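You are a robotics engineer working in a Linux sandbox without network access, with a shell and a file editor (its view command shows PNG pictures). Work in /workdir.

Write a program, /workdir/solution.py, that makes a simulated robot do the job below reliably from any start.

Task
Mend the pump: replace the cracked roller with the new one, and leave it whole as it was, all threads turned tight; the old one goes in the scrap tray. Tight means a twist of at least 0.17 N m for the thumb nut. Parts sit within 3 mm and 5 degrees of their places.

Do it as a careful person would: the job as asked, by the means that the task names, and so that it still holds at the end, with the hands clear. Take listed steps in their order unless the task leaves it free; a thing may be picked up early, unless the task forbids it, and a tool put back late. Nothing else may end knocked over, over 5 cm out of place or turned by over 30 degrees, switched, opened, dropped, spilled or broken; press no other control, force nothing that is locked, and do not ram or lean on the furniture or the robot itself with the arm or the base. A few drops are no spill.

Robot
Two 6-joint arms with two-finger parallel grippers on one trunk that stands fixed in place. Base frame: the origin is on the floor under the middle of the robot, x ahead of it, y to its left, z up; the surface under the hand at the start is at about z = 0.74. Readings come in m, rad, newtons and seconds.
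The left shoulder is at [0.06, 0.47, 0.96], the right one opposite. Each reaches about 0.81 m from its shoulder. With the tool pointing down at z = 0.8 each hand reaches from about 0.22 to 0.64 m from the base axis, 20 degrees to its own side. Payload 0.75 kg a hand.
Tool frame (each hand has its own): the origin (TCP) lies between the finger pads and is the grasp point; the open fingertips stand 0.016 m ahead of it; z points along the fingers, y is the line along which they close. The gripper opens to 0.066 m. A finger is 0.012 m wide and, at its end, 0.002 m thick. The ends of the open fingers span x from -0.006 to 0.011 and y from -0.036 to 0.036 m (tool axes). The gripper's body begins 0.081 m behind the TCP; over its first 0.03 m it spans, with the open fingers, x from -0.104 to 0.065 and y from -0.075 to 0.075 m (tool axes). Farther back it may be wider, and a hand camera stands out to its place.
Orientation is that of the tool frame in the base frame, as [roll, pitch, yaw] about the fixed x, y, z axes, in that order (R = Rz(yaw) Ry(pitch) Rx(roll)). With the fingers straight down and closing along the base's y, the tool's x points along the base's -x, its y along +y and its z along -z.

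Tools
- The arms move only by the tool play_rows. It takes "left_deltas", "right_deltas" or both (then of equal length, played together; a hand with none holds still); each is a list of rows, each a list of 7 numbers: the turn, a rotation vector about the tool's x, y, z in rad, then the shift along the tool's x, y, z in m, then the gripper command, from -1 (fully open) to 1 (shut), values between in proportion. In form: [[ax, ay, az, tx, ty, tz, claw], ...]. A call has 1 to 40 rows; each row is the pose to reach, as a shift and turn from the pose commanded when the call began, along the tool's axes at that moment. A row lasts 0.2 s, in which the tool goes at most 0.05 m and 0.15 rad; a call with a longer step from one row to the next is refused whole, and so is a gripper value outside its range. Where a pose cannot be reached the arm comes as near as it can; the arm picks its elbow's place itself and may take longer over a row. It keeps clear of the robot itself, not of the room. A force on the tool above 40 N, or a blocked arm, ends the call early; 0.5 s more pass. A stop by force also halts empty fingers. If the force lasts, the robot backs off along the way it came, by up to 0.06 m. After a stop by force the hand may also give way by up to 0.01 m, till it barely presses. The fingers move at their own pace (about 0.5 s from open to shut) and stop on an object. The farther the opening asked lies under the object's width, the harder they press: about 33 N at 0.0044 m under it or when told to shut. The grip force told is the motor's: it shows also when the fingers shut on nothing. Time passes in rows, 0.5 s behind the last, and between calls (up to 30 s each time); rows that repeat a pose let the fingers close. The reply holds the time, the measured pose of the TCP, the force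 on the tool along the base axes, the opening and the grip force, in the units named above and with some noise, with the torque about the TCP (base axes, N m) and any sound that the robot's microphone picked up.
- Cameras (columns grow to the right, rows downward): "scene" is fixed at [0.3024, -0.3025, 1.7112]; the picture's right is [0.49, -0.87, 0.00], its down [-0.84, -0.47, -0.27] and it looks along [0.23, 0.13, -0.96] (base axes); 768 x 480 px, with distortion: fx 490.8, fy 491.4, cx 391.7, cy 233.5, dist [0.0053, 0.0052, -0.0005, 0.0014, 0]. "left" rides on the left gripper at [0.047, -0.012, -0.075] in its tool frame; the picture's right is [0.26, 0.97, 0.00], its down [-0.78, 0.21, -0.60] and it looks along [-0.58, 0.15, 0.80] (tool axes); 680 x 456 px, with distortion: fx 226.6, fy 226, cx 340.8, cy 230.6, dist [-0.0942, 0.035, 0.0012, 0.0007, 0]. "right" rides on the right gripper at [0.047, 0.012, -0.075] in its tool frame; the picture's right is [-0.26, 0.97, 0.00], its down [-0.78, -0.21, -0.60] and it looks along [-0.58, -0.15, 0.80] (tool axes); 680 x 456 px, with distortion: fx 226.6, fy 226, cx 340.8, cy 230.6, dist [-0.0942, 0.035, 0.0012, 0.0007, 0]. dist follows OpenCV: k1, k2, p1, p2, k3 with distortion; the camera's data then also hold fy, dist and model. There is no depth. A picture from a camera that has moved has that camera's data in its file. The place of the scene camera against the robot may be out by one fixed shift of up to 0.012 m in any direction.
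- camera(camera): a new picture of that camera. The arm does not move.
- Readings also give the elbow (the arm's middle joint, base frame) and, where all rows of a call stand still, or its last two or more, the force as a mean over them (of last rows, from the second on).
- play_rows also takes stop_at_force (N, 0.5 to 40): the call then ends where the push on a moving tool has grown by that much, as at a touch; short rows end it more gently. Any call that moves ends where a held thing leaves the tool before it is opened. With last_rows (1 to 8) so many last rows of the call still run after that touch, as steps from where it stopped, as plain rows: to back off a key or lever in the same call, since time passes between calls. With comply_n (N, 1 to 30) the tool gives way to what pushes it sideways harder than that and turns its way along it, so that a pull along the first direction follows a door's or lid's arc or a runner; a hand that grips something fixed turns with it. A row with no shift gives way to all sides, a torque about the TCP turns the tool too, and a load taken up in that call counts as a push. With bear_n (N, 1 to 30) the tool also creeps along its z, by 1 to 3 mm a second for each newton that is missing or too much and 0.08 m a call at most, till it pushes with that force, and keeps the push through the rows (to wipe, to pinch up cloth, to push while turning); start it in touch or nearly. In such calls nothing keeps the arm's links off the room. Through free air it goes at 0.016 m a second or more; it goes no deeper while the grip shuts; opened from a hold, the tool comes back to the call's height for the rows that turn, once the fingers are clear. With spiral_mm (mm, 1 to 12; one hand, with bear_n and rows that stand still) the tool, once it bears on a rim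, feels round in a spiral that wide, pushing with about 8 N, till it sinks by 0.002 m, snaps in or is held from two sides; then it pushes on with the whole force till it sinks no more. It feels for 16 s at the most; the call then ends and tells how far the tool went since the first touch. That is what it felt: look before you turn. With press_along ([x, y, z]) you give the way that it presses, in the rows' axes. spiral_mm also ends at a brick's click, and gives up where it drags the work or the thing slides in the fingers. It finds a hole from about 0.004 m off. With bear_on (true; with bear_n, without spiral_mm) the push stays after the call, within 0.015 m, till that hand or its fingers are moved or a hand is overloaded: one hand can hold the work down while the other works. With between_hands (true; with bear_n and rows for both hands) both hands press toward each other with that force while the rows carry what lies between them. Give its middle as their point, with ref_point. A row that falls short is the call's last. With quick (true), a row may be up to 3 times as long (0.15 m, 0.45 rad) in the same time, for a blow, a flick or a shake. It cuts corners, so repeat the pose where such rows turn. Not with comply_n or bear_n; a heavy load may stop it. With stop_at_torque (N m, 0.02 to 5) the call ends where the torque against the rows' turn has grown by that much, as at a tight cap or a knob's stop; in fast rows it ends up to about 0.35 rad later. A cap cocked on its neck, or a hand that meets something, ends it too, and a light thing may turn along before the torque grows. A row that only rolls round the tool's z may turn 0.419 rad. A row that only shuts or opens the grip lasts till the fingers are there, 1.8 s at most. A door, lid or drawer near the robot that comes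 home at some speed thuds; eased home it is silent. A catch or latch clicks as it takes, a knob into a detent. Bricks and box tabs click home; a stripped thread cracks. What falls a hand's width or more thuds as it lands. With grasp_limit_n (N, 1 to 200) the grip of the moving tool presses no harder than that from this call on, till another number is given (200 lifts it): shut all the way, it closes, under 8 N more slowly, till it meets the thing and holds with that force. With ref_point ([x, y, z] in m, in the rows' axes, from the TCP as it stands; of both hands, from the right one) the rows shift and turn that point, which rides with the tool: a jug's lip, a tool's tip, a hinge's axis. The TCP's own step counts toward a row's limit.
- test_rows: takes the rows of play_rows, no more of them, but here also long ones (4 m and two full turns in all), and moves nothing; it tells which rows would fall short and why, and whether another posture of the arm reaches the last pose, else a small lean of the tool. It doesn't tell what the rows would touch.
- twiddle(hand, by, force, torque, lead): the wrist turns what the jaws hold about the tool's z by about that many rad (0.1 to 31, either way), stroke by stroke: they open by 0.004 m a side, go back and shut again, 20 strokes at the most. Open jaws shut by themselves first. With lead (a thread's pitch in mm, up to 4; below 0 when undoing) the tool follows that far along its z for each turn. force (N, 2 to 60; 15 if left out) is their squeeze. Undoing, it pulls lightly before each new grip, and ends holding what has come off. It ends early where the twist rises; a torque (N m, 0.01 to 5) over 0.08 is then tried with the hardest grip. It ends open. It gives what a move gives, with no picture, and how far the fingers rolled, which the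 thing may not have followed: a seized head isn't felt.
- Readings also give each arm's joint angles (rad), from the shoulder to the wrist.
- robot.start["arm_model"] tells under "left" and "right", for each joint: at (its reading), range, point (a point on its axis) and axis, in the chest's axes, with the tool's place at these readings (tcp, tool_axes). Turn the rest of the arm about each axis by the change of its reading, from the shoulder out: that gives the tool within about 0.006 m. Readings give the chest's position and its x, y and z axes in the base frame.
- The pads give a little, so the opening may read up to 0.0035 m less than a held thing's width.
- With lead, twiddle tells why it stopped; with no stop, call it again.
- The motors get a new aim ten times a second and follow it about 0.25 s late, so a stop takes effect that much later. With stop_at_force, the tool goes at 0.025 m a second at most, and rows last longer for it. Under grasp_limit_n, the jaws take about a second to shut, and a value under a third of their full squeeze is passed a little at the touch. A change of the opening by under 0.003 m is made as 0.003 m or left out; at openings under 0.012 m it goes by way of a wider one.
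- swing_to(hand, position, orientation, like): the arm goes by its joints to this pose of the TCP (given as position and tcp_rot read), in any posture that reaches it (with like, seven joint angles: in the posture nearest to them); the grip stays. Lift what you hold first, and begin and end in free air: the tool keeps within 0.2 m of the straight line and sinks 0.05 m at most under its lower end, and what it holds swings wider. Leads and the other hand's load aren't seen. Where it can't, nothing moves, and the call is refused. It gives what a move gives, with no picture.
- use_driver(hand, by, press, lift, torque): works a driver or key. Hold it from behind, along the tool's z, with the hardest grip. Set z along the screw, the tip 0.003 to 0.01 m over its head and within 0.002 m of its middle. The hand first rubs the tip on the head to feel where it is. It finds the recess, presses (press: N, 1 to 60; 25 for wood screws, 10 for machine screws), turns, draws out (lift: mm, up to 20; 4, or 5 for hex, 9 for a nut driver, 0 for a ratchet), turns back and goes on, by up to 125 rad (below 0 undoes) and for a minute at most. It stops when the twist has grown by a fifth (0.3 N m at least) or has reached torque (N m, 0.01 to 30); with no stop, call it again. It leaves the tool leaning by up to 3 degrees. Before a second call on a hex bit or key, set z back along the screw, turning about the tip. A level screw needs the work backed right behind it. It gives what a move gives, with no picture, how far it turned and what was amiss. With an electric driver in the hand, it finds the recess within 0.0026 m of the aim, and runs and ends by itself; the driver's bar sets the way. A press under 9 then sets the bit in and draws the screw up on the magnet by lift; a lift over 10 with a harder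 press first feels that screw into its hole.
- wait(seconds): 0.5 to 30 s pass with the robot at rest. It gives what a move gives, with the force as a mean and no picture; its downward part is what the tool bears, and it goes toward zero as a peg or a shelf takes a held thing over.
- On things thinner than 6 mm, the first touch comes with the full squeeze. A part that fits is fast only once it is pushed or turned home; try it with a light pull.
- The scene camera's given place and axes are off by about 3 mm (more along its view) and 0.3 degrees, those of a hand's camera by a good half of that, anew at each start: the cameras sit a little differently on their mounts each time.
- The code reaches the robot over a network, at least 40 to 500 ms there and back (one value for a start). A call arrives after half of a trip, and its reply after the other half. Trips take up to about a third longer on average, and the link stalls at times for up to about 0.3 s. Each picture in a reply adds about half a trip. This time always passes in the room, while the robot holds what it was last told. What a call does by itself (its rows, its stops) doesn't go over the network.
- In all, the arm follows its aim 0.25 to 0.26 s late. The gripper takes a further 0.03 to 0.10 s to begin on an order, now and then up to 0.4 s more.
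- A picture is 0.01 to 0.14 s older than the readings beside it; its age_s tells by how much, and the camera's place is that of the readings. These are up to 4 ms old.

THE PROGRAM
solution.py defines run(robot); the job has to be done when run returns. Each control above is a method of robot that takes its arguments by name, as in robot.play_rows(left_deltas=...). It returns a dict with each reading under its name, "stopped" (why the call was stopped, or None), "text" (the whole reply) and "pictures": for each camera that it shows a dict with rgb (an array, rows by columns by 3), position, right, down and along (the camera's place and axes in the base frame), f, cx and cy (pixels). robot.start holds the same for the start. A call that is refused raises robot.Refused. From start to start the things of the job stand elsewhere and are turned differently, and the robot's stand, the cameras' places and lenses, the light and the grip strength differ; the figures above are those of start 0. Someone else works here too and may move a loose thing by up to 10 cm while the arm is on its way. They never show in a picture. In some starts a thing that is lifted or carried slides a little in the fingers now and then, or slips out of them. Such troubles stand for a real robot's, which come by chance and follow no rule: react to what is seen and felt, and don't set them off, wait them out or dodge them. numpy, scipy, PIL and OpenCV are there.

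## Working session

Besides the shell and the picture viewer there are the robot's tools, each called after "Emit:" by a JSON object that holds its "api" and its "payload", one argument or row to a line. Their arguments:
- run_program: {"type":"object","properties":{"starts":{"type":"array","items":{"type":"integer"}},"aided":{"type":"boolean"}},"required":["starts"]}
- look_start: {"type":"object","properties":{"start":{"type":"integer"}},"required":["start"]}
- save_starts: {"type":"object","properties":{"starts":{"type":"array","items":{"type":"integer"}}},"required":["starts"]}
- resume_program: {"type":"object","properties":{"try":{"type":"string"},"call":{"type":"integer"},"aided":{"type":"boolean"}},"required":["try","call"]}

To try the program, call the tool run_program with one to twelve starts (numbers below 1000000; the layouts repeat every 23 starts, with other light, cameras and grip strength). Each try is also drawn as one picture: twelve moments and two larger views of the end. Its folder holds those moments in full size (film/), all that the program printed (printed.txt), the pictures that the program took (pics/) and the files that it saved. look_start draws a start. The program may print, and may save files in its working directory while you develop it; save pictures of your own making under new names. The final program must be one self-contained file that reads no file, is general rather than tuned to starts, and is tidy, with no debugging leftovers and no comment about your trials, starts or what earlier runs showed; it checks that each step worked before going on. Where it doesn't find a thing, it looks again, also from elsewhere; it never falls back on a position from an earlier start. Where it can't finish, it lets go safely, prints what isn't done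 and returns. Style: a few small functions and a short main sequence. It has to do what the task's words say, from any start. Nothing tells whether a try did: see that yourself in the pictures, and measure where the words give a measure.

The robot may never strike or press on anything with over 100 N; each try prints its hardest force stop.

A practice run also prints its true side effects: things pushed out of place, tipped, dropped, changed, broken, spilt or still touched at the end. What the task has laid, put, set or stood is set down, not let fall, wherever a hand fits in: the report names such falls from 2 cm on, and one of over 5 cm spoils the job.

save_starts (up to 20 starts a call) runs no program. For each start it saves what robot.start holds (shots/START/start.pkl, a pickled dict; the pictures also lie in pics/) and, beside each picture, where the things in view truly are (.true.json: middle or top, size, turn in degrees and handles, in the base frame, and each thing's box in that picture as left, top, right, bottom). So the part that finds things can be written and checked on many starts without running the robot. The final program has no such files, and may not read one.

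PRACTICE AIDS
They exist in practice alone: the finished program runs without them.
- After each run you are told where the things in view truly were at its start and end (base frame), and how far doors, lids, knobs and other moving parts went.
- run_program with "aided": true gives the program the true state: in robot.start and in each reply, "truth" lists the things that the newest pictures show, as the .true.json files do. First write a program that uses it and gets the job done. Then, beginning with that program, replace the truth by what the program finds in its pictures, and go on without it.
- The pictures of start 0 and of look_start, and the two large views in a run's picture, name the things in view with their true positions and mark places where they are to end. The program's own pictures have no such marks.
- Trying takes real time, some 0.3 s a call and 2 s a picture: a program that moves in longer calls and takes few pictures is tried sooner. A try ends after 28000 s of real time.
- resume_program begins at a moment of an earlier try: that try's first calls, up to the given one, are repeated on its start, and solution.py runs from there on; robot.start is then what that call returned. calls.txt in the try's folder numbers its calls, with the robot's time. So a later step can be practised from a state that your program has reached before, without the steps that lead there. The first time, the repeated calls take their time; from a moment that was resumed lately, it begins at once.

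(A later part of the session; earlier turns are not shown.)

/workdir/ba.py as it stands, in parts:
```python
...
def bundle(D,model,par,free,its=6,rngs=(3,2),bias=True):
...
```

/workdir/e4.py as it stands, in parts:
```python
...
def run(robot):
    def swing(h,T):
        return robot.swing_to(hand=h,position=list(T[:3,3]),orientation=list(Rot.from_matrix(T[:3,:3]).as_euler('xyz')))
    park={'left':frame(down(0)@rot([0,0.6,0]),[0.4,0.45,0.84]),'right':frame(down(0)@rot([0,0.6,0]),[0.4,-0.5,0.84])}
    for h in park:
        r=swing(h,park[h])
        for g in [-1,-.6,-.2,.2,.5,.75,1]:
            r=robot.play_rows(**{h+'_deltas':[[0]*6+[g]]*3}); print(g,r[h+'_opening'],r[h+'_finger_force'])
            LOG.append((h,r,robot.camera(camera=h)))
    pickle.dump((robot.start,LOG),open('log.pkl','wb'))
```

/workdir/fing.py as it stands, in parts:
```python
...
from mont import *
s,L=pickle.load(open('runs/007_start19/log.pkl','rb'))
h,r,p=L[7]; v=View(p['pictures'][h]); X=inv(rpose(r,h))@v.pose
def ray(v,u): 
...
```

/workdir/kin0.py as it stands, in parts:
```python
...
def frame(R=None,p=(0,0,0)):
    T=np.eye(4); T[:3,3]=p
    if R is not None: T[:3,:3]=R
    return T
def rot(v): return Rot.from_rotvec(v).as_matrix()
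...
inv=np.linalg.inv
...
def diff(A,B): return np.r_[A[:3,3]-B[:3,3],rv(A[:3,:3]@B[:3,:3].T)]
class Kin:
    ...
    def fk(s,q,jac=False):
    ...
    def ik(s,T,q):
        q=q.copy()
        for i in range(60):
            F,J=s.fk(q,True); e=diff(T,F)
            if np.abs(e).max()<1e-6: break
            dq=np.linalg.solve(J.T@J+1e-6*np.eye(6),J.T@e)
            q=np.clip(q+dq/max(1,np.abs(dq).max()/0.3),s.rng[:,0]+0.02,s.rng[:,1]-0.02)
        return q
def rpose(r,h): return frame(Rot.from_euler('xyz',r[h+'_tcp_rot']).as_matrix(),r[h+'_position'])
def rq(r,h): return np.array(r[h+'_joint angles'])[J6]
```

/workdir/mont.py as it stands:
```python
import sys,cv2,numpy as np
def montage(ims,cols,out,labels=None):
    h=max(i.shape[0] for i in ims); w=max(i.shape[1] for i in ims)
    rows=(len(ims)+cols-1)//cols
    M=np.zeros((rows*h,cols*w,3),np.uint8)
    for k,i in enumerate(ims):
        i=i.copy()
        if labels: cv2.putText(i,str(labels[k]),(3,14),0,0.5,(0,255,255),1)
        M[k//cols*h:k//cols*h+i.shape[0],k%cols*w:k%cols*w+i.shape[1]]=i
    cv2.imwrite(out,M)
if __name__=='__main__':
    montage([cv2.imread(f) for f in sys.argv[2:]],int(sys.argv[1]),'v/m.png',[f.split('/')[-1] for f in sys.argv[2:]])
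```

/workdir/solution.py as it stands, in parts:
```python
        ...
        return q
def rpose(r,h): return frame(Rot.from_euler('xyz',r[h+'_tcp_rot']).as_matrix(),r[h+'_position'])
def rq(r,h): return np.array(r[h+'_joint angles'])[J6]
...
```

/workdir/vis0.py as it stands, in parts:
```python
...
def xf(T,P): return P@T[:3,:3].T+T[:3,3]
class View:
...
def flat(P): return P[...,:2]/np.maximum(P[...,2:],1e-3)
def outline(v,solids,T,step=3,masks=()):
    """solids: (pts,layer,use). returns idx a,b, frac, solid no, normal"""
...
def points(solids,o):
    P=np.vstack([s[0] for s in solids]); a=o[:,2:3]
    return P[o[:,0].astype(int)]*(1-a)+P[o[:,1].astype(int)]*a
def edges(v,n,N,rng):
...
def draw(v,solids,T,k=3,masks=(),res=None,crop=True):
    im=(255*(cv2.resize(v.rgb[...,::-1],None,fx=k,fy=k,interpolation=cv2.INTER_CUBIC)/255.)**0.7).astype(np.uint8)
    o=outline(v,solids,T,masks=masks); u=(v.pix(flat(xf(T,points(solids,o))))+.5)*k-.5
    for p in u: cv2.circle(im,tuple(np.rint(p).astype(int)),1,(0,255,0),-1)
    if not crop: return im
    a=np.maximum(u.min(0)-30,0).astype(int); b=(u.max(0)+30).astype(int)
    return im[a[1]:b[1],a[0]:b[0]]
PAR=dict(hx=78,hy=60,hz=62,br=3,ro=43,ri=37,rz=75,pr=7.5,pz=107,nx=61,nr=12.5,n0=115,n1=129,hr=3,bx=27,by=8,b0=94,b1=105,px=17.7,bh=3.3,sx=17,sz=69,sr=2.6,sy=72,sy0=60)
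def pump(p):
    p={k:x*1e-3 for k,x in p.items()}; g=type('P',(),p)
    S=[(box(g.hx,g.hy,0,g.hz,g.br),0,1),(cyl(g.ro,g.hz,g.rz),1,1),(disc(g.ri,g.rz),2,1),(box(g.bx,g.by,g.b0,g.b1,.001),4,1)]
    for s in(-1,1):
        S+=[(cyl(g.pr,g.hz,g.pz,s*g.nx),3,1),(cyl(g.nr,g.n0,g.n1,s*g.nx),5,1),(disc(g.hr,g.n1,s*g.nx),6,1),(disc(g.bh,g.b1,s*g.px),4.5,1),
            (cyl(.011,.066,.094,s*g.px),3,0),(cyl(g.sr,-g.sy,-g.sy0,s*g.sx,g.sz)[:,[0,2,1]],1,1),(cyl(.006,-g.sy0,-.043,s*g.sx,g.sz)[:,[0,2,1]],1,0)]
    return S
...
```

```bash
cd /workdir; cat > fing2.py <<'EOF'
from vis0 import *
from mont import *
from scipy.optimize import least_squares
FP=dict(xa=3,xb=-3,t=2,y0=0,zt=16,xc=20,xd=-14,u=20,y1=0,xe=18,k=1000)
def fingers(p,op):
    g=type('P',(),{k:x*1e-3 for k,x in p.items()}); S=[]
    tip=np.array([[g.xa,g.y0,g.zt],[g.xb,g.y0,g.zt],[g.xa,g.y0+g.t,g.zt],[g.xb,g.y0+g.t,g.zt],[g.xc,g.y1,-.04],[g.xd,g.y1,-.04],[g.xe,g.u,-.04],[g.xd,g.u,-.04]])
    base=np.array([[x,y,z] for x in(-.022,.029) for y in(-.001,.025) for z in(-.036,-.062)])
    for s in(-1,1):
        S+=[((P+[0,g.k*op/2,0])*[1,s,1],l,u) for P,l,u in((tip,10,1),(base,11,0))]
    return S
if __name__=='__main__':
    D=[]
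    s,L=pickle.load(open('runs/007_start19/log.pkl','rb'))
    for h,r,p in L:
        if r[h+'_opening']>.005: D.append(dict(key=(19,h),v=View(p['pictures'][h]),r=r,h=h))
    for st in range(23):
        s=pickle.load(open(f'shots/{st}/start.pkl','rb'))
        for h in ['left','right']: D.append(dict(key=(st,h),v=View(s['pictures'][h]),r=s,h=h))
    keys=sorted({d['key'] for d in D}); free=[k for k in FP if k not in('k',)]
    for d in D: d['X']=inv(rpose(d['r'],d['h']))@d['v'].pose; d['op']=d['r'][d['h']+'_opening']; d['k']=keys.index(d['key'])
    x=np.r_[[FP[k] for k in free],np.zeros(3*len(keys))]
    def un(x): return {**FP,**dict(zip(free,x))},x[len(free):].reshape(-1,3)*1e-3
    for rng in (12,8,5,3,2,2):
        p,t=un(x)
        for d in D:
            S=fingers(p,d['op']);T=inv(frame(p=t[d['k']])@d['X']);v=d['v']
            o=outline(v,S,T); n=flat(xf(T,points(S,o))); e,w=edges(v,n,o[:,4:],rng); d['o']=o;d['tgt']=n+o[:,4:]*e[:,None]/v.f[0];d['w']=w
        def res(x):
            p,t=un(x)
            return np.concatenate([d['w']*((flat(xf(inv(frame(p=t[d['k']])@d['X']),points(fingers(p,d['op']),d['o'])))-d['tgt'])*d['o'][:,4:]).sum(1)*226 for d in D]+[t.ravel()*100])
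        r=least_squares(res,x,loss='cauchy',f_scale=rng/5,max_nfev=8); x=r.x
        print(np.median(np.abs(r.fun)),dict(zip(free,np.round(x,2).tolist())))
    p,t=un(x); t=t.reshape(-1,6)*1e3
    print(t.round(1)[:8],t.mean(0),t.std(0))
    montage([draw(d['v'],fingers(p,d['op']),inv(frame(p=un(x)[1][d['k']])@d['X']),2) for d in D[:14:3]],3,'v/m.png')
EOF
python3 fing2.py
```

```text
0.6922944388746087 {'xa': 7.0, 'xb': -1.81, 't': 2.24, 'y0': 0.2, 'zt': 15.87, 'xc': 20.0, 'xd': -18.11, 'u': 19.72, 'y1': 3.58, 'xe': 19.73}
0.2593287468682287 {'xa': 8.4, 'xb': -1.29, 't': 2.53, 'y0': -0.09, 'zt': 14.93, 'xc': 20.0, 'xd': -20.49, 'u': 20.67, 'y1': 5.06, 'xe': 20.52}
0.15432995887825512 {'xa': 8.43, 'xb': -1.29, 't': 2.58, 'y0': -0.08, 'zt': 15.06, 'xc': 19.99, 'xd': -20.84, 'u': 23.12, 'y1': 5.25, 'xe': 20.07}
0.1278596675463145 {'xa': 8.41, 'xb': -1.32, 't': 2.48, 'y0': -0.06, 'zt': 15.07, 'xc': 19.99, 'xd': -20.93, 'u': 23.99, 'y1': 5.31, 'xe': 19.88}
0.10967809432785777 {'xa': 8.51, 'xb': -1.3, 't': 2.0, 'y0': -0.03, 'zt': 15.24, 'xc': 3.56, 'xd': -21.11, 'u': 28.79, 'y1': 5.42, 'xe': 18.85}
0.10789849276763475 {'xa': 8.54, 'xb': -1.28, 't': 1.95, 'y0': -0.02, 'zt': 15.25, 'xc': -12.41, 'xd': -21.09, 'u': 29.54, 'y1': 5.43, 'xe': 18.7}
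[[ 1.8 -0.9  1.8  2.6  2.2  2.6]
 [ 0.5  1.5 -0.3  3.3 -1.  -0.7]
 [-1.1  0.3  0.4  0.2 -1.   1.1]
 [-1.1 -0.  -1.6  2.   0.1  1.1]
 [ 0.2  1.2 -1.3 -3.1  0.8 -0.1]
 [-1.7  0.6 -0.9 -2.3  0.8  0.4]
 [ 0.1  1.7  2.7  3.5  3.  -2.5]
 [ 0.  -0.6 -3.7 -1.9  1.2  2.4]] [-0.1883  0.3493 -0.8826  0.2737  0.6943  0.9419] [1.0814 0.931  1.3888 1.8107 1.2262 1.5127]
```

View /workdir/v/m.png

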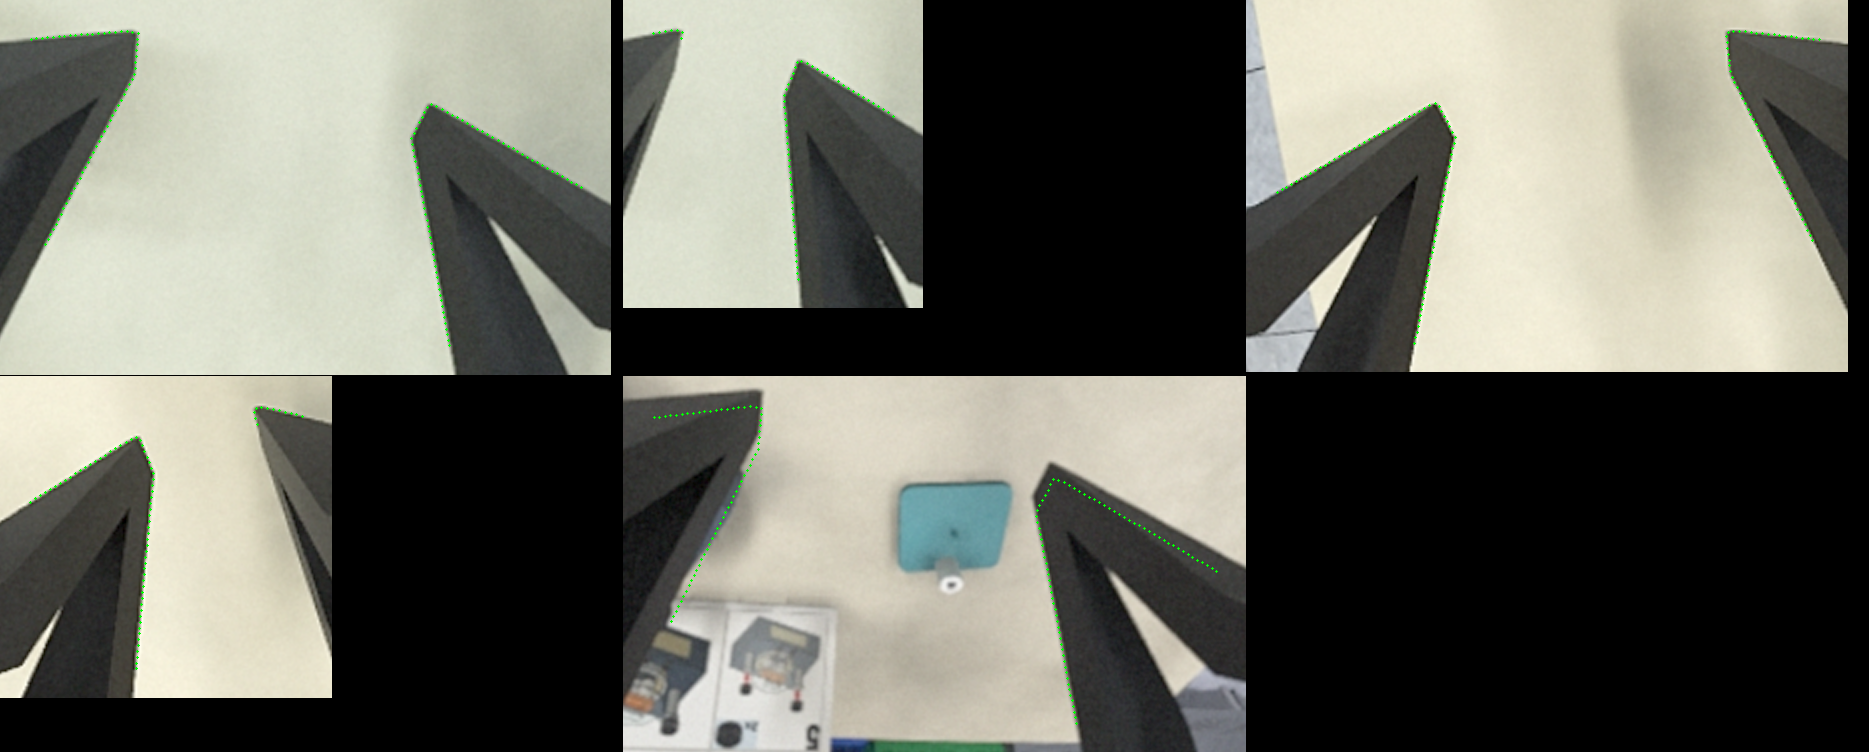

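```bash
cd /workdir; sed -i 's/box(g.hx,g.hy,0,g.hz,g.br)/box(g.hx,g.hy,g.z0,g.hz,g.br)/; s/^PAR=.*/PAR=dict(z0=3,hx=78,hy=60,hz=63,br=5,ro=43,ri=37,rz=75,pr=8,pz=106.5,nx=61.2,nr=12.8,n0=115.6,n1=128.6,hr=3.3,bx=27,by=8,b0=94.5,b1=105.5,px=17.2,bh=3.9,sx=16,sz=69,sr=3,sy=72,sy0=60)/' vis0.py
cat > t2.py <<'EOF'
from ba import *
from scipy.optimize import least_squares
D=pickle.load(open('D.pkl','rb'))
for d in D: d['T']=d['T']@frame(p=[0,0,-.0029])
par=bundle(D,lambda p,d:pump(p),PAR,[k for k in PAR if k not in('rz','ro','sy0')],6)
pickle.dump(D,open('D2.pkl','wb'))
for st,h in [(4,'right'),(19,'left'),(19,'right'),(10,'left')]:
    E=[d for d in D if d['st']==st and d['h']==h]; K=Kin(E[0]['s'],h)
    def res(x):
        B=frame(rot(x[3:6]),x[:3]);X=frame(rot(x[9:12]),x[6:9])
        o=[]
        for d in E:
            R=rpose(d['r'],h); q=K.ik(R,rq(d['r'],h))
            o.append(diff(d['W']@inv(d['T'])@inv(d['v'].pose)@R,B@K.fk(q+x[12:18])@X)/([.0005]*3+[.003]*3))
        return np.r_[np.ravel(o),x/([.001]*3+[.003,.003,.01]+[.004]*3+[.03]*3+[.02]*6)]
    r=least_squares(res,np.zeros(18),loss='soft_l1')
    print(st,h,(r.x*1e3).round(1)); e=r.fun[:-18].reshape(-1,6)*([.5]*3+[.172]*3); print(e.T.round(1))
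EOF
python3 t2.py
```

```text
0.186 bias -0.15 
0.17 bias -0.14 
0.169 bias -0.14 
0.168 bias -0.13 
0.168 bias -0.13 {'z0': 3.09, 'hx': 77.87, 'hy': 59.81, 'hz': 63.37, 'br': 5.15, 'ri': 36.99, 'pr': 7.99, 'pz': 106.35, 'nx': 61.17, 'nr': 12.8, 'n0': 115.69, 'n1': 128.5, 'hr': 3.33, 'bx': 27.05, 'by': 8.07, 'b0': 94.52, 'b1': 105.77, 'px': 17.2, 'bh': 3.88, 'sx': 16.03, 'sz': 69.18, 'sr': 2.93, 'sy': 71.76}
0.168 bias -0.13 {'z0': 3.09, 'hx': 77.86, 'hy': 59.81, 'hz': 63.37, 'br': 5.15, 'ri': 36.99, 'pr': 7.99, 'pz': 106.32, 'nx': 61.18, 'nr': 12.81, 'n0': 115.7, 'n1': 128.47, 'hr': 3.33, 'bx': 27.05, 'by': 8.07, 'b0': 94.52, 'b1': 105.77, 'px': 17.2, 'bh': 3.88, 'sx': 16.03, 'sz': 69.18, 'sr': 2.93, 'sy': 71.76}
4 right [ -0.1   0.2  -0.   -1.5  -1.2  -4.2  -3.1   1.    0.4  -0.8  -3.5 -15.8   6.8  -2.4   6.1 -11.9 -21.1  -6.5]
[[-0.   0.1  0.  -0.1  0.1  0.4  0.3 -0.1  0.3  0.1 -0.3 -0.  -0.4  0.6 -0.5 -0.1 -0.4]
 [ 0.1  0.2  0.1 -0.2  0.1 -0.1  0.1 -0.1 -0.3 -0.1  0.1  0.3  0.2 -0.3 -0.1  0.1 -0.1]
 [ 0.2 -0.  -0.1 -0.  -0.1  0.1  0.3  0.1 -0.1 -0.3 -0.1 -0.5 -1.3  0.3  0.5  0.1  0.1]
 [-0.1 -0.1 -0.   0.  -0.1 -0.  -0.1  0.  -0.1  0.1  0.   0.   0.4 -0.1  0.1  0.   0. ]
 [-0.   0.1  0.   0.  -0.   0.1  0.   0.   0.  -0.1 -0.1 -0.  -0.   0.3  0.1 -0.1 -0.1]
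 [ 0.  -0.  -0.  -0.  -0.   0.   0.  -0.   0.   0.   0.   0.  -0.   0.1  0.1  0.  -0. ]]
19 left [ -0.   -0.6  -0.6   0.4   5.1  -0.    0.1   1.    0.4  -2.6  -3.   42.3  -3.3  -5.2  -1.2   0.2  35.8 -12.9]
[[ 0.   0.   0.1 -0.1 -0.1  0.1 -0.1 -0.   0.1  0.4  0.1 -0.3 -0.1 -0.1 -0.6 -0.   0.2]
 [ 0.2  0.1 -0.1  0.  -0.   0.1 -0.   0.1 -0.2 -0.1  0.1  0.1 -0.1 -0.2  0.1  0.1 -0.2]
 [ 0.2 -0.2  0.1  0.1 -0.   0.1 -0.  -0.2 -0.  -0.2 -0.1 -0.  -0.4 -0.7 -0.1  0.5  0.7]
 [ 0.   0.   0.1  0.   0.1  0.   0.1 -0.   0.1  0.  -0.1 -0.1 -0.1 -0.3 -0.1 -0.   0. ]
 [ 0.1  0.  -0.  -0.1  0.   0.1  0.1  0.1  0.1  0.   0.  -0.2 -0.1 -0.  -0.2 -0.   0.1]
 [-0.   0.  -0.  -0.1  0.   0.   0.   0.  -0.1  0.  -0.   0.1  0.1 -0.2  0.1  0.  -0.1]]
19 right [  0.   -0.2   0.6  -0.1   0.6   2.7   2.2   2.9   2.1  -1.8  -0.2 -10.2   8.4  -5.3   7.4 -21.4  -9.7  -4.4]
[[ 0.2 -0.2  0.1 -0.   0.3  0.1 -0.  -0.1 -0.   0.   0.1 -0.2 -0.1  1.9 -0.5 -0.2 -0. ]
 [ 0.3  0.1  0.   0.2 -0.   0.2 -0.3 -0.  -0.   0.1 -0.1 -0.2 -0.2  4.4 -0.5 -0.2 -0.3]
 [-0.  -0.1  0.  -0.  -0.1 -0.   0.2  0.1 -0.2 -0.4 -0.1 -0.3 -0.   4.4  0.3  0.2  0.1]
 [-0.  -0.  -0.1 -0.1 -0.1 -0.1  0.   0.1  0.   0.1 -0.   0.   0.  -1.6 -0.   0.1  0.1]
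 [ 0.   0.   0.1 -0.1  0.1  0.  -0.   0.   0.1 -0.  -0.  -0.1  0.   0.4 -0.1 -0.  -0.1]
 [-0.  -0.  -0.1 -0.  -0.   0.  -0.1 -0.  -0.   0.   0.   0.   0.2 -0.3  0.1 -0.   0. ]]
10 left [ -0.3  -0.3  -0.2  -2.7   2.6  11.3  -2.6   0.1  -0.4   0.3  -2.4  18.3  17.7  -4.3  -0.9   7.9 -30.5  -7.4]
[[-0.2  0.2  0.2 -0.   0.3 -0.   0.  -0.1  0.4  0.1 -0.2 -0.3 -0.4 -0.  -0.1  0.   0.1]
 [ 0.  -0.2  0.3 -0.2 -0.   0.2 -0.1  0.2  0.  -0.   0.2 -0.2 -0.4 -0.   0.3 -0.2 -0. ]
 [ 0.  -0.1  0.1  0.   0.1 -0.2  0.2 -0.2 -0.1  0.2  0.  -0.5 -0.7 -0.3  0.4  0.3  0.7]
 [ 0.1  0.1 -0.1  0.   0.  -0.   0.1 -0.1 -0.   0.  -0.1 -0.2  0.  -0.3 -0.2  0.1  0.1]
 [ 0.   0.   0.   0.   0.2  0.1  0.2  0.   0.   0.  -0.1 -0.  -0.1 -0.  -0.  -0.   0. ]
 [ 0.1  0.   0.  -0.  -0.   0.   0.   0.  -0.1  0.  -0.  -0.1  0.  -0.2 -0.1 -0.  -0. ]]
```

```bash
cd /workdir; mkdir -p src; cat > src/a_geom.py <<'EOF'
import cv2
import numpy as np
from numpy.linalg import inv, norm
from scipy.spatial.transform import Rotation

TABLE = 0.74
UP = np.array([0.0, 0.0, 1.0])
OPEN = 0.066


class Trouble(Exception):
    """A step did not work."""


# ---------------------------------------------------------------- geometry

def rot(vector):
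    return Rotation.from_rotvec(vector).as_matrix()


def rotvec(pose):
    return Rotation.from_matrix(pose[:3, :3]).as_rotvec()


def frame(axes=np.eye(3), place=(0, 0, 0)):
    pose = np.eye(4)
    pose[:3, :3], pose[:3, 3] = axes, place
    return pose


def shift(x=0.0, y=0.0, z=0.0):
    return frame(place=(x, y, z))


def turn(x=0.0, y=0.0, z=0.0):
    return frame(rot([x, y, z]))


def apply(pose, points):
    return np.asarray(points) @ pose[:3, :3].T + pose[:3, 3]


def gap(a, b):
    """Shift and turn that lead from pose b to pose a."""
    return np.r_[a[:3, 3] - b[:3, 3], rotvec(a[:3, :3] @ b[:3, :3].T)]


def moved(pose, step):
    return frame(rot(step[3:]) @ pose[:3, :3], pose[:3, 3] + step[:3])


def unit(vectors):
    return vectors / (norm(vectors, axis=-1, keepdims=True) + 1e-12)


def bearing(vector):
    return np.arctan2(vector[1], vector[0])


def wrap(angle, period=2 * np.pi):
    return (angle + period / 2) % period - period / 2


def tilt(pose):
    return np.arccos(min(1.0, abs(pose[2, 2])))


EOF
cat > src/b_shapes.py <<'EOF'
# ---------------------------------------------------------------- shapes
# A shape is a list of convex solids (points, layer, edge). A solid hides the outlines of those of its own and lower
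# layers. Its own outline is not used, or darker or lighter than what lies round it, or either.

UNUSED, DARK, LIGHT, EITHER = 0, 1, -1, 2


def disc(radius, z, x=0.0, y=0.0):
    """Points of a level circle; all shapes are given in mm."""
    a = np.linspace(0, 2 * np.pi, 48, endpoint=False)
    return np.c_[x + radius * np.cos(a), y + radius * np.sin(a), np.full(48, z)] / 1000


def cylinder(radius, low, high, x=0.0, y=0.0):
    return np.r_[disc(radius, low, x, y), disc(radius, high, x, y)]


def box(half_x, half_y, low, high, radius):
    a, b = np.mgrid[0:np.pi / 2:4j, 0:np.pi / 2:4j].reshape(2, -1)
    corner = np.array([half_x, half_y, (high - low) / 2]) + radius * (
        np.c_[np.cos(a) * np.cos(b), np.sin(a) * np.cos(b), np.sin(b)] - 1)
    signs = np.mgrid[-1:2:2, -1:2:2, -1:2:2].reshape(3, -1).T
    return ((corner * signs[:, None]).reshape(-1, 3) + [0, 0, (low + high) / 2]) / 1000


def placed(shape, pose, layer=0, used=True):
    return [(apply(pose, points), own + layer, edge if used else UNUSED) for points, own, edge in shape]


def finger_shape(opening):
    tip = [[8.4, 0, 15.2], [-1.3, 0, 15.2], [8.4, 2.4, 15.2], [-1.3, 2.4, 15.2],
           [19.9, 5.3, -40], [-20.9, 5.3, -40], [19.9, 24, -40], [-20.9, 24, -40]]
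    root = [[x, y, z] for x, z in ((20, -35), (-20, -35), (31, -47), (28, -62), (-29, -62)) for y in (4, 27)]
    return [((np.array(points) / 1000 + [0, opening / 2, 0]) * [1, side, 1], layer, edge)
            for side in (-1, 1) for points, layer, edge in ((tip, 50, DARK), (root, 51, UNUSED))]


STUD_X, PIN_X = 61.1, 17.2
HOUSING = [(box(77.9, 59.85, 3.1, 63.3, 5.1), 0, DARK), (cylinder(43, 63.3, 75), 1, EITHER), (disc(37, 75), 2, DARK)]
for way in (-1, 1):
    HOUSING += [(cylinder(8, 63.3, 106.5, way * STUD_X), 3, EITHER),
                (cylinder(3, 106.5, 123, way * STUD_X), 4, UNUSED),
                (cylinder(11, 66, 94, way * PIN_X), 3, UNUSED),
                (cylinder(2.95, -71.8, -60, way * 16, 69.2)[:, [0, 2, 1]], 1, DARK),
                (cylinder(6, -60, -43, way * 16, 69.2)[:, [0, 2, 1]], 1, UNUSED)]
NUT = [(cylinder(7, 0, 4.7), 0, UNUSED), (cylinder(12.8, 4.7, 17.5), 1, DARK), (disc(3.3, 17.7), 2, DARK)]
BRIDGE = [(box(27.05, 8.05, 0.2, 11.3, 1), 0, EITHER), (disc(3.9, 11.3, -PIN_X), 1, EITHER), (disc(3.9, 11.3, PIN_X), 1, EITHER)]
ROLLER = [(cylinder(11, 0, 28), 0, EITHER), (disc(3.7, 28), 1, DARK)]


EOF
cat > src/c_vision.py <<'EOF'
# ---------------------------------------------------------------- vision

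def flat(points):
    return points[..., :2] / np.maximum(points[..., 2:], 1e-3)


class View:
    """A picture with its lens, and its camera's pose in the base frame."""

    def __init__(self, picture):
        self.image = cv2.GaussianBlur(picture["rgb"].astype(np.float32), (0, 0), 0.6)
        self.f = picture["f"]
        self.lens = np.array([[self.f, 0, picture["cx"]], [0, picture.get("fy", self.f), picture["cy"]], [0, 0, 1]])
        self.dist = np.array(picture.get("dist", np.zeros(5)), float)
        axes = np.c_[picture["right"], picture["down"], picture["along"]]
        self.pose = frame(Rotation.from_matrix(axes).as_matrix(), picture["position"])

    def pixels(self, rays):
        x, y = rays[..., 0], rays[..., 1]
        k1, k2, p1, p2, k3 = self.dist
        r = x * x + y * y
        gain = 1 + r * (k1 + r * (k2 + r * k3))
        bent = [x * gain + 2 * p1 * x * y + p2 * (r + 2 * x * x), y * gain + 2 * p2 * x * y + p1 * (r + 2 * y * y)]
        return np.stack(bent, -1) * self.lens.diagonal()[:2] + self.lens[:2, 2]

    def project(self, points):
        return self.pixels(flat(apply(inv(self.pose), points)))

    def shows(self, pixels):
        return ((pixels > 3) & (pixels < np.array(self.image.shape[1::-1]) - 4)).all(-1)

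    def colours(self, pixels):
        pixels = np.clip(pixels, -9, 9999).astype(np.float32)
        return cv2.remap(self.image, pixels[..., 0], pixels[..., 1], cv2.INTER_CUBIC, borderMode=cv2.BORDER_REPLICATE)

    def outline(self, shape):
        """Visible points on a shape's outlines (camera frame), their normals in the picture and their edge kinds."""
        hulls = []
        for points, _, _ in placed(shape, inv(self.pose)):
            hull = points[cv2.convexHull(flat(points).astype(np.float32), returnPoints=False)[:, 0]]
            sides = np.roll(flat(hull), -1, 0) - flat(hull)
            hulls.append((hull, norm(sides, axis=1), unit(sides[:, ::-1] * [1, -1])))
        found = [np.zeros((0, 6))]
        for (hull, lengths, normals), (_, layer, edge) in zip(hulls, shape):
            if edge == UNUSED or hull[:, 2].min() < 0.01:
                continue
            way_round = np.r_[0, np.cumsum(lengths)]
            at = np.linspace(0, way_round[-1], int(np.clip(way_round[-1] * self.f / 3, 10, 500)), endpoint=False)
            corners = np.c_[flat(hull), 1 / hull[:, 2]]
            x, y, near = (np.interp(at, way_round, np.r_[c, c[0]]) for c in corners.T)
            rays = np.c_[x, y]
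            seen = self.shows(self.pixels(rays))
            for (other, _, outward), (_, other_layer, _) in zip(hulls, shape):
                if other is not hull and other_layer >= layer:
                    seen &= (rays @ outward.T - (flat(other) * outward).sum(1)).max(1) > 2.5 / self.f
            side = np.searchsorted(way_round, at, "right") - 1
            found.append(np.c_[rays / near[:, None], 1 / near, normals[side], np.full(len(at), edge)][seen])
        found = np.vstack(found)
        return found[:, :3], found[:, 3:5], found[:, 5]

    def edges(self, rays, normals, kinds, reach):
        """The best edge within `reach` pixels along each normal, and how clear it is (0 to 1)."""
        steps = np.arange(-reach - 1, reach + 1.1, 0.5)
        lines = rays[:, None] + steps[:, None] * normals[:, None] / self.f
        beside = normals[:, None, ::-1] * [1, -1] / self.f
        colours = sum(self.colours(self.pixels(lines + k * beside)) for k in (-1, 0, 1)) / 3
        change = colours[:, 2:] - colours[:, :-2]
        slope = norm(change, axis=2) * ((kinds[:, None] == EITHER) | (change.sum(2) * kinds[:, None] > 0))
        before, peak, after, steps = slope[:, :-2], slope[:, 1:-1], slope[:, 2:], steps[2:-2]
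        merit = peak * (peak > before) * (peak >= after) * np.exp(-0.7 * (steps / reach) ** 2)
        best = np.arange(len(rays)), merit.argmax(1)
        fine = (after - before)[best] / np.maximum((2 * peak - before - after)[best], 1e-6)
        offsets = steps[best[1]] + np.clip(fine, -1, 1) / 4
        return rays + normals * offsets[:, None] / self.f, np.clip((peak[best] - 3) / 10, 0, 1) * (merit[best] > 0)

    def fit(self, shape, pose, others, slack, reaches=(6, 4, 3, 2, 2)):
        """Move a shape from its likely pose onto the picture's edges; slack: how far it may go on its own six axes.

        Gives the pose, the share of the outline that lies on edges, and the fit's information matrix."""
        likely, prior = pose, np.diag(1 / np.square(slack))
        for reach in reaches:
            points, normals, kinds = self.outline(placed(shape, pose) + others)
            if len(points) < 12:
                return pose, 0.0, prior
            targets, clear = self.edges(flat(points), normals, kinds, reach)
            own = apply(inv(pose) @ self.pose, points)
            for _ in range(4):
                to_camera = inv(self.pose) @ pose
                points = apply(to_camera, own)
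                miss = ((targets - flat(points)) * normals).sum(1) * self.f
                pull = np.c_[normals, -(normals * flat(points)).sum(1)] / points[:, 2:] * self.f @ to_camera[:3, :3]
                jacobian = np.c_[pull, np.cross(own, pull)]
                weighted = jacobian.T * clear / (1 + (4 * miss / reach) ** 2) ** 2
                information = weighted @ jacobian + prior
                step = np.linalg.solve(information, weighted @ miss - prior @ gap(inv(likely) @ pose, np.eye(4)))
                pose = pose @ moved(np.eye(4), step)
        return pose, float(np.mean((abs(miss) < 1) * (clear > 0.2))), information

    def contrast(self, shape, poses, others):
        """How well the outline of a shape lies along edges of the picture, for many poses close to the first."""
        points, normals, kinds = self.outline(placed(shape, poses[0]) + others)
        if len(points) < 12:
            return np.zeros(len(poses))
        some = slice(None, None, len(points) // 200 + 1)
        moves = inv(self.pose) @ np.array(poses) @ inv(poses[0]) @ self.pose
        rays = flat(points[some] @ moves[:, :3, :3].transpose(0, 2, 1) + moves[:, None, :3, 3])
        out = normals[some] * 2 / self.f
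        across, along = (self.colours(self.pixels(rays + d)) - self.colours(self.pixels(rays - d))
                         for d in (out, out[:, ::-1] * [1, -1]))
        right_way = (kinds[some] == EITHER) | (across.sum(2) * kinds[some] > 0)
        return (np.sqrt(norm(across, axis=2)) * right_way - np.sqrt(norm(along, axis=2))).mean(1)

    def search(self, shape, pose, others, reach, step, turns=(0,)):
        """The best of the poses on a level grid round the given one."""
        grid = np.arange(-round(reach / step), round(reach / step) + 1) * step
        shifts = np.array([shift()] + [shift(x, y) for x in grid for y in grid])
        poses = [shifts @ pose @ turn(z=angle) for angle in turns]
        scores = np.concatenate([self.contrast(shape, group, others) for group in poses])
        return np.concatenate(poses)[scores.argmax()]


EOF
cat > src/d_hand.py <<'EOF'
# ---------------------------------------------------------------- the arms

class Hand:
    """One arm. Poses are true ones: the errors of its readings are learnt from its camera's views of the pump."""

    JOINTS = [0, 1, 3, 4, 5, 6]

    def __init__(self, robot, side):
        self.robot, self.side, self.sign = robot, side, 1 if side == "left" else -1
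        model, chest = robot.start["arm_model"][side], np.array(robot.start["chest position"])
        self.zero, self.limits, points, axes = (np.array(model[key])[self.JOINTS] for key in ("at", "range", "point", "axis"))
        self.points, self.axes = points + chest, unit(axes)
        self.tool = frame(Rotation.from_matrix(np.transpose(model["tool_axes"])).as_matrix(), model["tcp"] + chest)
        self.errors = np.zeros(18)  # of the base, the joints and the tool
        self.doubt = np.diag(np.square([.012, .012, .002, .003, .003, .015] + [.01, .005, .007, .03, .03, .03]
                                       + [.001] * 3 + [.004] * 3))
        self.lag = np.array([[-.002, -.045, -.010, -.003, -.004, -.003], [.003, -.006, -.004, .003, .005, .005]])
        self.read(robot.start)
        self.aim, self.width = self.chain(self.q)[0], OPEN
        self.mount = inv(self.aim) @ View(robot.start["pictures"][side]).pose

    def chain(self, q):
        """The tool's pose and Jacobian at these joint angles, as the robot reckons them."""
        pose, axes, points = np.eye(4), [], []
        for axis, point, spin in zip(self.axes, self.points, rot(self.axes * (q - self.zero)[:, None])):
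            axes.append(pose[:3, :3] @ axis)
            points.append(apply(pose, point))
            pose = pose @ frame(spin, point - spin @ point)
        pose = pose @ self.tool
        return pose, np.c_[np.cross(axes, pose[:3, 3] - np.array(points)), axes].T

    def true_chain(self, q):
        pose, jacobian = self.chain(q + self.errors[6:12])
        return moved(np.eye(4), self.errors[:6]) @ pose @ moved(np.eye(4), self.errors[12:]), jacobian

    def solve(self, chain, pose, q):
        for _ in range(40):
            reached, jacobian = chain(q)
            step = np.linalg.solve(jacobian.T @ jacobian + 1e-6 * np.eye(6), jacobian.T @ gap(pose, reached))
            q = np.clip(q + step / max(1, abs(step).max() / 0.3), self.limits[:, 0] + 0.02, self.limits[:, 1] - 0.02)
            if abs(step).max() < 1e-5:
                break
        return q

    @property
    def pose(self):
        return self.true_chain(self.q)[0]

    def learn(self, pose, spread):
        """Kalman step on the reading errors, from a pose that the camera measured."""
        reckoned, jacobian = self.true_chain(self.q)
        effect = np.c_[carry(frame(place=-reckoned[:3, 3])), jacobian, carry(frame(reckoned[:3, :3]))]
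        self.doubt += np.diag(np.square([2e-4] * 3 + [0] * 3 + [5e-4] * 3 + [2e-3] * 3 + [0] * 6))
        gain = self.doubt @ effect.T @ inv(effect @ self.doubt @ effect.T + spread)
        self.errors += gain @ gap(pose, reckoned)
        self.doubt -= gain @ effect @ self.doubt

    def read(self, reply):
        get = lambda name: np.array(reply[f"{self.side}_{name}"])
        told = frame(Rotation.from_euler("xyz", get("tcp_rot")).as_matrix(), get("position"))
        q = get("joint angles")[self.JOINTS]
        pose, jacobian = self.chain(q)
        weighted = jacobian.T * [100, 100, 100, 1, 1, 1]
        self.q = q + np.linalg.solve(weighted @ jacobian + np.eye(6), weighted @ gap(told, pose))
        self.opening, self.force, self.moment = float(get("opening")), get("ft_force"), get("moment")
        self.reply = reply

    def look(self):
        view = View(self.robot.camera(camera=self.side)["pictures"][self.side])
        view.pose = self.pose @ self.mount
        return view

    def fingers(self):
        return placed(finger_shape(self.opening), self.pose, used=False)

    def play(self, aims, widths=None, **options):
        """Send aims (in the robot's own reckoning) as rows."""
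        widths = widths or [self.width] * len(aims)
        for first in range(0, len(aims), 40):
            steps = [inv(self.aim) @ aim for aim in aims[first:first + 40]]
            rows = [[*rotvec(step), *step[:3, 3], 1 - 2 * width / OPEN] for step, width in zip(steps, widths[first:])]
            self.read(self.robot.play_rows(**{f"{self.side}_deltas": np.array(rows).tolist()}, **options))
            self.aim, self.width = self.aim @ steps[-1], widths[first + len(steps) - 1]
            if self.reply["stopped"] or "out of reach" in self.reply["text"]:
                raise Trouble(f"the {self.side} arm was stopped: " + self.reply["text"])

    def swing(self, pose):
        aim = self.chain(self.solve(self.true_chain, pose, self.q))[0]
        angles = Rotation.from_matrix(aim[:3, :3]).as_euler("xyz")
        self.read(self.robot.swing_to(hand=self.side, position=aim[:3, 3].tolist(), orientation=angles.tolist()))
        self.aim = aim

    def move(self, pose, speed=0.12, rest=2, **options):
        """Go straight to a pose; each joint's aim leads by what its friction holds back."""
        start, q = self.pose, self.q
        step = gap(pose, start)
        count = int(max(norm(step[:3]) / (0.2 * speed), norm(step[3:]) / 0.08)) + 1
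        lead, aims = self.solve(self.chain, self.aim, q) - q, []
        for k in range(1, count + 1):
            last, q = q, self.solve(self.true_chain, moved(start, step * k / count), q)
            lead = lead + (np.where(q > last, self.lag[1], self.lag[0]) - lead) * np.minimum(abs(q - last) / 0.004, 1)
            aims.append(self.chain(q + lead)[0])
        self.play(aims + aims[-1:] * rest, **options)

    def grip(self, width, **options):
        self.play([self.aim] * 2, [width] * 2, **options)


def carry(pose):
    """Turns a small shift and turn of a frame, on its own axes, into the same motion told at the origin."""
    axes = pose[:3, :3]
    return np.block([[axes, np.cross(pose[:3, 3], axes.T).T], [np.zeros((3, 3)), axes]])


EOF
cat > src/dbg.py <<'EOF'
import pickle
np.set_printoptions(suppress=True,linewidth=200,precision=4)
_N=[0]
def mm(e): return str(np.round(np.array(e[:3])*1e3,1))+str(np.round(np.degrees(e[3:]),1))
def show(view,shape,tag,k=2):
    im=(255*(np.clip(cv2.resize(view.image[...,::-1],None,fx=k,fy=k,interpolation=cv2.INTER_CUBIC),0,255)/255.)**0.7).astype(np.uint8)
    if shape:
        for p in (view.pixels(flat(view.outline(shape)[0]))+.5)*k-.5: cv2.circle(im,tuple(np.rint(p).astype(int)),1,(0,255,0),-1)
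    _N[0]+=1
    if tag: cv2.imwrite(f'd{_N[0]:03d}_{tag}.jpg',im)
    return im
def truth(robot,names=None):
    r=robot.camera(camera='scene')
    for o in r.get('truth',[]):
        if 'centre' in o and (names is None or any(n in o['name'] for n in names)): print('   T',o['name'],o['centre'],o['yaw'],o['tilt'],end=';')
    print()
def extra(r): return [l for l in r['text'].split('\n') if not l.startswith(('left_','right_','chest'))]
def state(h,tag=''): print(tag,'t',h.reply['clock'],'p',np.round(h.pose[:3,3]*1e3,1),'op',h.opening,'F',h.force,'M',h.moment,'gf',h.reply[h.side+'_finger_force'],extra(h.reply)[1:])
def downward(yaw): return turn(z=yaw)@np.diag([-1.,1,-1,1])
def heading(h,p): return bearing(np.array(p[:2])-h.points[1][:2])
def park(h): h.swing(shift(.33,.36*h.sign,.95)@downward(-.4*h.sign))
def calibrate_mount(h):
    v=h.look(); S=finger_shape(h.opening)
    p=v.search(S,h.pose,[],.006,.001)
    p,q,_=v.fit(S,p,[],[.005]*3+[1e-4]*3)
    print('mount',mm(gap(inv(p)@h.pose,np.eye(4))),q)
    h.mount=inv(p)@v.pose
def sight(h,W,S,coarse=False,others=[],tag=''):
    v=h.look(); O=h.fingers()+others; P=W
    if coarse: P=v.search(S,W,O,.035,.002,(-.08,-.04,0,.04,.08))
    P,q,I=v.fit(S,P,O,[.01]*3+[.05]*3)
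    m=W@inv(P)@h.pose; A=carry(shift(*-m[:3,3])@W); C=A@inv(I)@A.T*4+np.diag([1e-4]*3+[1e-3]*3)**2
    print(' sight',mm(gap(m,h.pose)),round(q,2),'sd',mm(np.sqrt(np.diag(C))))
    if tag: show(v,placed(S,P)+O,tag)
    h.learn(m,C); v.pose=h.pose@h.mount
    return v
def settle(h,T,n=4,tol=.0006,speed=.05):
    for i in range(n):
        h.move(T,speed); e=gap(h.pose,T); print('  settle',mm(e))
        if norm(e[:2])<tol and abs(e[2])<.0015: break
def pump_truth(t):
    T={o['name']:o for o in t}; c=T['pump cover']['centre']
    return shift(c[0],c[1],0.74)@turn(z=np.radians(T['pump cover']['yaw']))
EOF
cat > e5.py <<'EOF'
def run(robot):
    L,h=Hand(robot,'left'),Hand(robot,'right')
    W=pump_truth(robot.start['truth'])
    park(L);park(h);calibrate_mount(h)
    seats=[shift(s*STUD_X/1e3,0,.111) for s in (1,-1)]
    S=HOUSING+placed(BRIDGE,shift(z=.0944),5)
    SN=S+placed(NUT,seats[0],10)+placed(NUT,seats[1],10)
    az=heading(h,W[:3,3])
    h.move(shift(*W[:2,3],.94)@downward(az)@shift(.03)); sight(h,W,SN,True,tag='first')
    h.move(shift(*W[:2,3],.92)@downward(az-1)); sight(h,W,SN)
    n=(W@seats[0])[:3,3]; G=shift(*n)@shift(z=.019)@downward(az-.7)
    h.width=.04
    settle(h,shift(z=.025)@G); sight(h,W,SN,tag='hover')
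    settle(h,G); sight(h,W,SN,tag='at'); settle(h,G); state(h)
    h.grip(0); state(h,'gripped'); sight(h,W,SN,tag='gripped')
    for i in range(8):
        h.read(robot.twiddle(hand='right',by=-3.14,force=30,lead=-1.5)); state(h,'tw'); print(h.q); truth(robot,['nut','hous']); v=h.look(); show(v,placed(SN,W)+h.fingers(),'tw')
        if 'come off' in h.reply['text']: break
EOF
cat src/[a-d]_*.py src/dbg.py e5.py > solution.py
```

```text
(no output)
```

Emit:
{"api": "run_program", "payload": {
  "starts": [4],
  "aided": true
}}

```text
start 4: the program ran to its end; ended at 318 s after 47 calls; force stops 0; side effects: dp pump is still touched; picture: runs/008_start4/film.png
truly, at the start (base frame, m): dosing pump housing middle [0.455, -0.143, 0.801], turned -126.0 degrees; pump roller middle [0.47, -0.132, 0.82], turned -126.0 degrees; new roller middle [0.636, 0.119, 0.751], turned -94.0 degrees; roller bridge middle [0.46, -0.146, 0.84], turned -126.0 degrees; pump cover middle [0.46, -0.146, 0.841], turned -126.0 degrees; thumb nut middle [0.496, -0.097, 0.86], turned -126.0 degrees; thumb nut middle [0.425, -0.196, 0.86], turned -126.0 degrees; cracked roller middle [0.45, -0.16, 0.82], turned -126.0 degrees; scrap tray top [0.629, -0.381, 0.744], turned -110.0 degrees; doser spares board middle [0.568, 0.155, 0.75], turned -93.0 degrees
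truly, at the end (base frame, m): dosing pump housing middle [0.464, -0.139, 0.801], turned -133.0 degrees; pump roller middle [0.481, -0.131, 0.82], turned -132.0 degrees; new roller middle [0.636, 0.119, 0.751], turned -94.0 degrees; roller bridge middle [0.468, -0.144, 0.84], turned -131.0 degrees; pump cover middle [0.469, -0.143, 0.841], turned -133.0 degrees; thumb nut middle [0.51, -0.099, 0.86], turned -133.0 degrees; thumb nut middle [0.427, -0.188, 0.861], turned 152.0 degrees; cracked roller middle [0.457, -0.156, 0.82], turned -131.0 degrees; scrap tray top [0.629, -0.381, 0.744], turned -110.0 degrees; scrap tray middle [0.629, -0.381, 0.752], turned -110.0 degrees; doser spares board middle [0.568, 0.155, 0.75], turned -93.0 degrees; doser leaflet middle [0.817, -0.023, 0.873], turned -79.0 degrees
0.468   1.5524 -0.0027  1.143  -3.0565]
   T dosing pump housing [0.455, -0.143, 0.801] -126.0 0;   T thumb nut [0.495, -0.097, 0.86] -126.0 0;   T thumb nut [0.424, -0.196, 0.86] 61.0 0;
tw t 92.6 p [ 422.5 -195.5  870.4] op 0.0238 F [6.3 2.7 2. ] M [ 0.33  0.48 -0.07] gf 33.2 ['fingers rolled: -0.227', 'strokes: 3', 'stopped: the arm has no room for the strokes']
[ 0.6525  0.4682  1.5507 -0.0196  1.1462 -3.0544]
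   T dosing pump housing [0.454, -0.143, 0.801] -126.0 0;   T thumb nut [0.495, -0.097, 0.86] -126.0 0;   T thumb nut [0.423, -0.195, 0.861] 74.0 0;
tw t 155.1 p [ 423.7 -193.5  845. ] op 0.0659 F [ 1.5  2.  -0.1] M [ 0.02 -0.15  0.05] gf 0.2 ['fingers rolled: -1.78', 'strokes: 3']
[ 0.6626  0.5184  1.5602 -0.0418  1.0944 -3.0628]
   T dosing pump housing [0.454, -0.143, 0.801] -127.0 0;   T thumb nut [0.495, -0.098, 0.86] -126.0 0;   T thumb nut [0.422, -0.196, 0.861] 175.0 0;
tw t 180.0 p [ 419.2 -195.3  842.9] op 0.0183 F [ 1.3 -2.7  0.4] M [ 0.77  0.26 -0.01] gf 33.3 ['fingers rolled: -0.052', 'strokes: 3', 'stopped: the arm has no room for the strokes']
[ 0.6695  0.5172  1.5709 -0.0521  1.1004 -3.0631]
   T dosing pump housing [0.455, -0.142, 0.801] -128.0 0;   T thumb nut [0.497, -0.097, 0.86] -128.0 0;   T thumb nut [0.421, -0.193, 0.861] 177.0 0;
tw t 239.8 p [ 418.7 -191.   822.2] op 0.0659 F [6.2 4.  0.9] M [-0.15  0.26 -0.05] gf 0.1 ['fingers rolled: -0.052', 'strokes: 3']
[ 0.6898  0.5629  1.5712 -0.0863  1.0618 -3.0632]
   T dosing pump housing [0.454, -0.141, 0.801] -129.0 0;   T thumb nut [0.497, -0.098, 0.86] -130.0 0;   T thumb nut [0.42, -0.192, 0.861] 176.0 0;
tw t 282.8 p [ 418.  -187.8  822.1] op 0.0659 F [-3.7 -1.9  2.9] M [ 0.33 -0.18  0.11] gf 0.1 ['stopped: the force on the tool changed by as much as was asked; the commanded pose is now the measured one', 'fingers rolled: -0.017', 'strokes: 1']
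[ 0.6985  0.5688  1.561  -0.0919  1.0695 -3.0608]
   T dosing pump housing [0.466, -0.14, 0.801] -131.0 0;   T thumb nut [0.511, -0.098, 0.86] -131.0 0;   T thumb nut [0.43, -0.189, 0.861] 145.0 0;
tw t 317.6 p [ 419.1 -188.   822.6] op 0.0659 F [-3.  -3.1  1.9] M [ 0.38 -0.18  0.09] gf 0.0 ['stopped: the force on the tool changed by as much as was asked; the commanded pose is now the measured one', 'fingers rolled: 0.0', 'strokes: 0']
[ 0.7024  0.5729  1.5527 -0.1067  1.0794 -3.0702]
   T dosing pump housing [0.464, -0.139, 0.801] -133.0 0;   T thumb nut [0.51, -0.099, 0.86] -133.0 0;   T thumb nut [0.427, -0.188, 0.861] 152.0 0;
```

```bash
cd /workdir; head -24 runs/008_start4/printed.txt | cut -c1-300; cat > crop.py <<'EOF'
import sys,cv2,glob
from mont import montage
fs=sys.argv[2:]
montage([cv2.imread(f)[40:600,400:980] for f in fs],int(sys.argv[1]),'v/m.png',[f.split('/')[-1] for f in fs])
EOF
python3 crop.py 3 runs/008_start4/d00[1-6]*
```

```text
mount [-3.1  0.8 -0.3][-0. -0.  0.] 0.9659090909090909
 sight [-0.9  2.7 -0.4][-0.  -1.3  1.6] 0.92 sd [0.5 0.5 0.4][0.2 0.2 0.2]
 sight [ 0.8 -0.4 -0.1][-0.  -0.1 -0.1] 0.97 sd [0.3 0.4 0.3][0.2 0.2 0.1]
  settle [2.2 1.1 3.1][ 0.4 -0.5 -0.2]
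  settle [0.9 0.2 3. ][ 0.2 -0.2  0.3]
  settle [0.8 0.5 1. ][ 0.  -0.  -0.3]
  settle [1.6 1.  0.8][ 0.2 -0.3  0.1]
 sight [-0.2 -0.2 -0.3][-0.  -0.1 -0.1] 0.95 sd [0.4 0.3 0.4][0.2 0.2 0.1]
  settle [1.4 1.9 2.9][ 0.2 -0.4  0. ]
  settle [1.1 1.9 2.3][ 0.2 -0.4  0. ]
  settle [0.6 1.2 0.8][ 0.4 -0.   0.1]
  settle [ 1.6 -0.3  0.8][-0.1 -0.3 -0.5]
 sight [-0.2 -0.3 -0.3][ 0.  -0.2 -0. ] 0.95 sd [0.3 0.2 0.3][0.2 0.2 0.1]
  settle [ 0.6 -0.1 -0.3][ 0.1 -0.1 -0.2]
  settle [-1.   0.  -0.2][-0.1  0.1  0. ]
  settle [-0.9  0.4 -0.2][-0.   0.1  0. ]
  settle [-0.2 -0.7 -0.1][-0.   0.1  0.1]
 t 32.1 p [ 423.8 -196.1  869.9] op 0.0402 F [-3.8 -1.9  1.5] M [-0.17  0.1   0.  ] gf 0.0 ["right joints allow a turn about the tool's z of: [2.269, -3.665]"]
gripped t 33.5 p [ 424.  -195.4  870. ] op 0.0234 F [-4.2 -0.8  1.2] M [-0.32 -0.05 -0.06] gf 32.9 ["right joints allow a turn about the tool's z of: [2.269, -3.665]"]
 sight [-0.3  0.3  0. ][-0.  -0.2 -0.3] 0.95 sd [0.3 0.3 0.5][0.3 0.3 0.1]
tw t 44.7 p [ 424.  -196.2  870.3] op 0.0374 F [-2.3 -1.5  0.6] M [ 0.08 -0.27  0.  ] gf 0.1 ['fingers rolled: -3.142', 'strokes: 2']
[ 0.6333  0.4677  1.5514  0.0194  1.1397 -2.4576]
   T dosing pump housing [0.455, -0.143, 0.801] -126.0 0;   T thumb nut [0.495, -0.097, 0.86] -126.0 0;   T thumb nut [0.424, -0.196, 0.86] 56.0 0;
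tw t 68.2 p [ 422.9 -196.1  870. ] op 0.0234 F [ 1.8 -0.2  1.3] M [ 0.2   0.54 -0.1 ] gf 33.1 ['fingers rolled: -0.052', 'strokes: 3', 'stopped: the arm has no room for the strokes']
```

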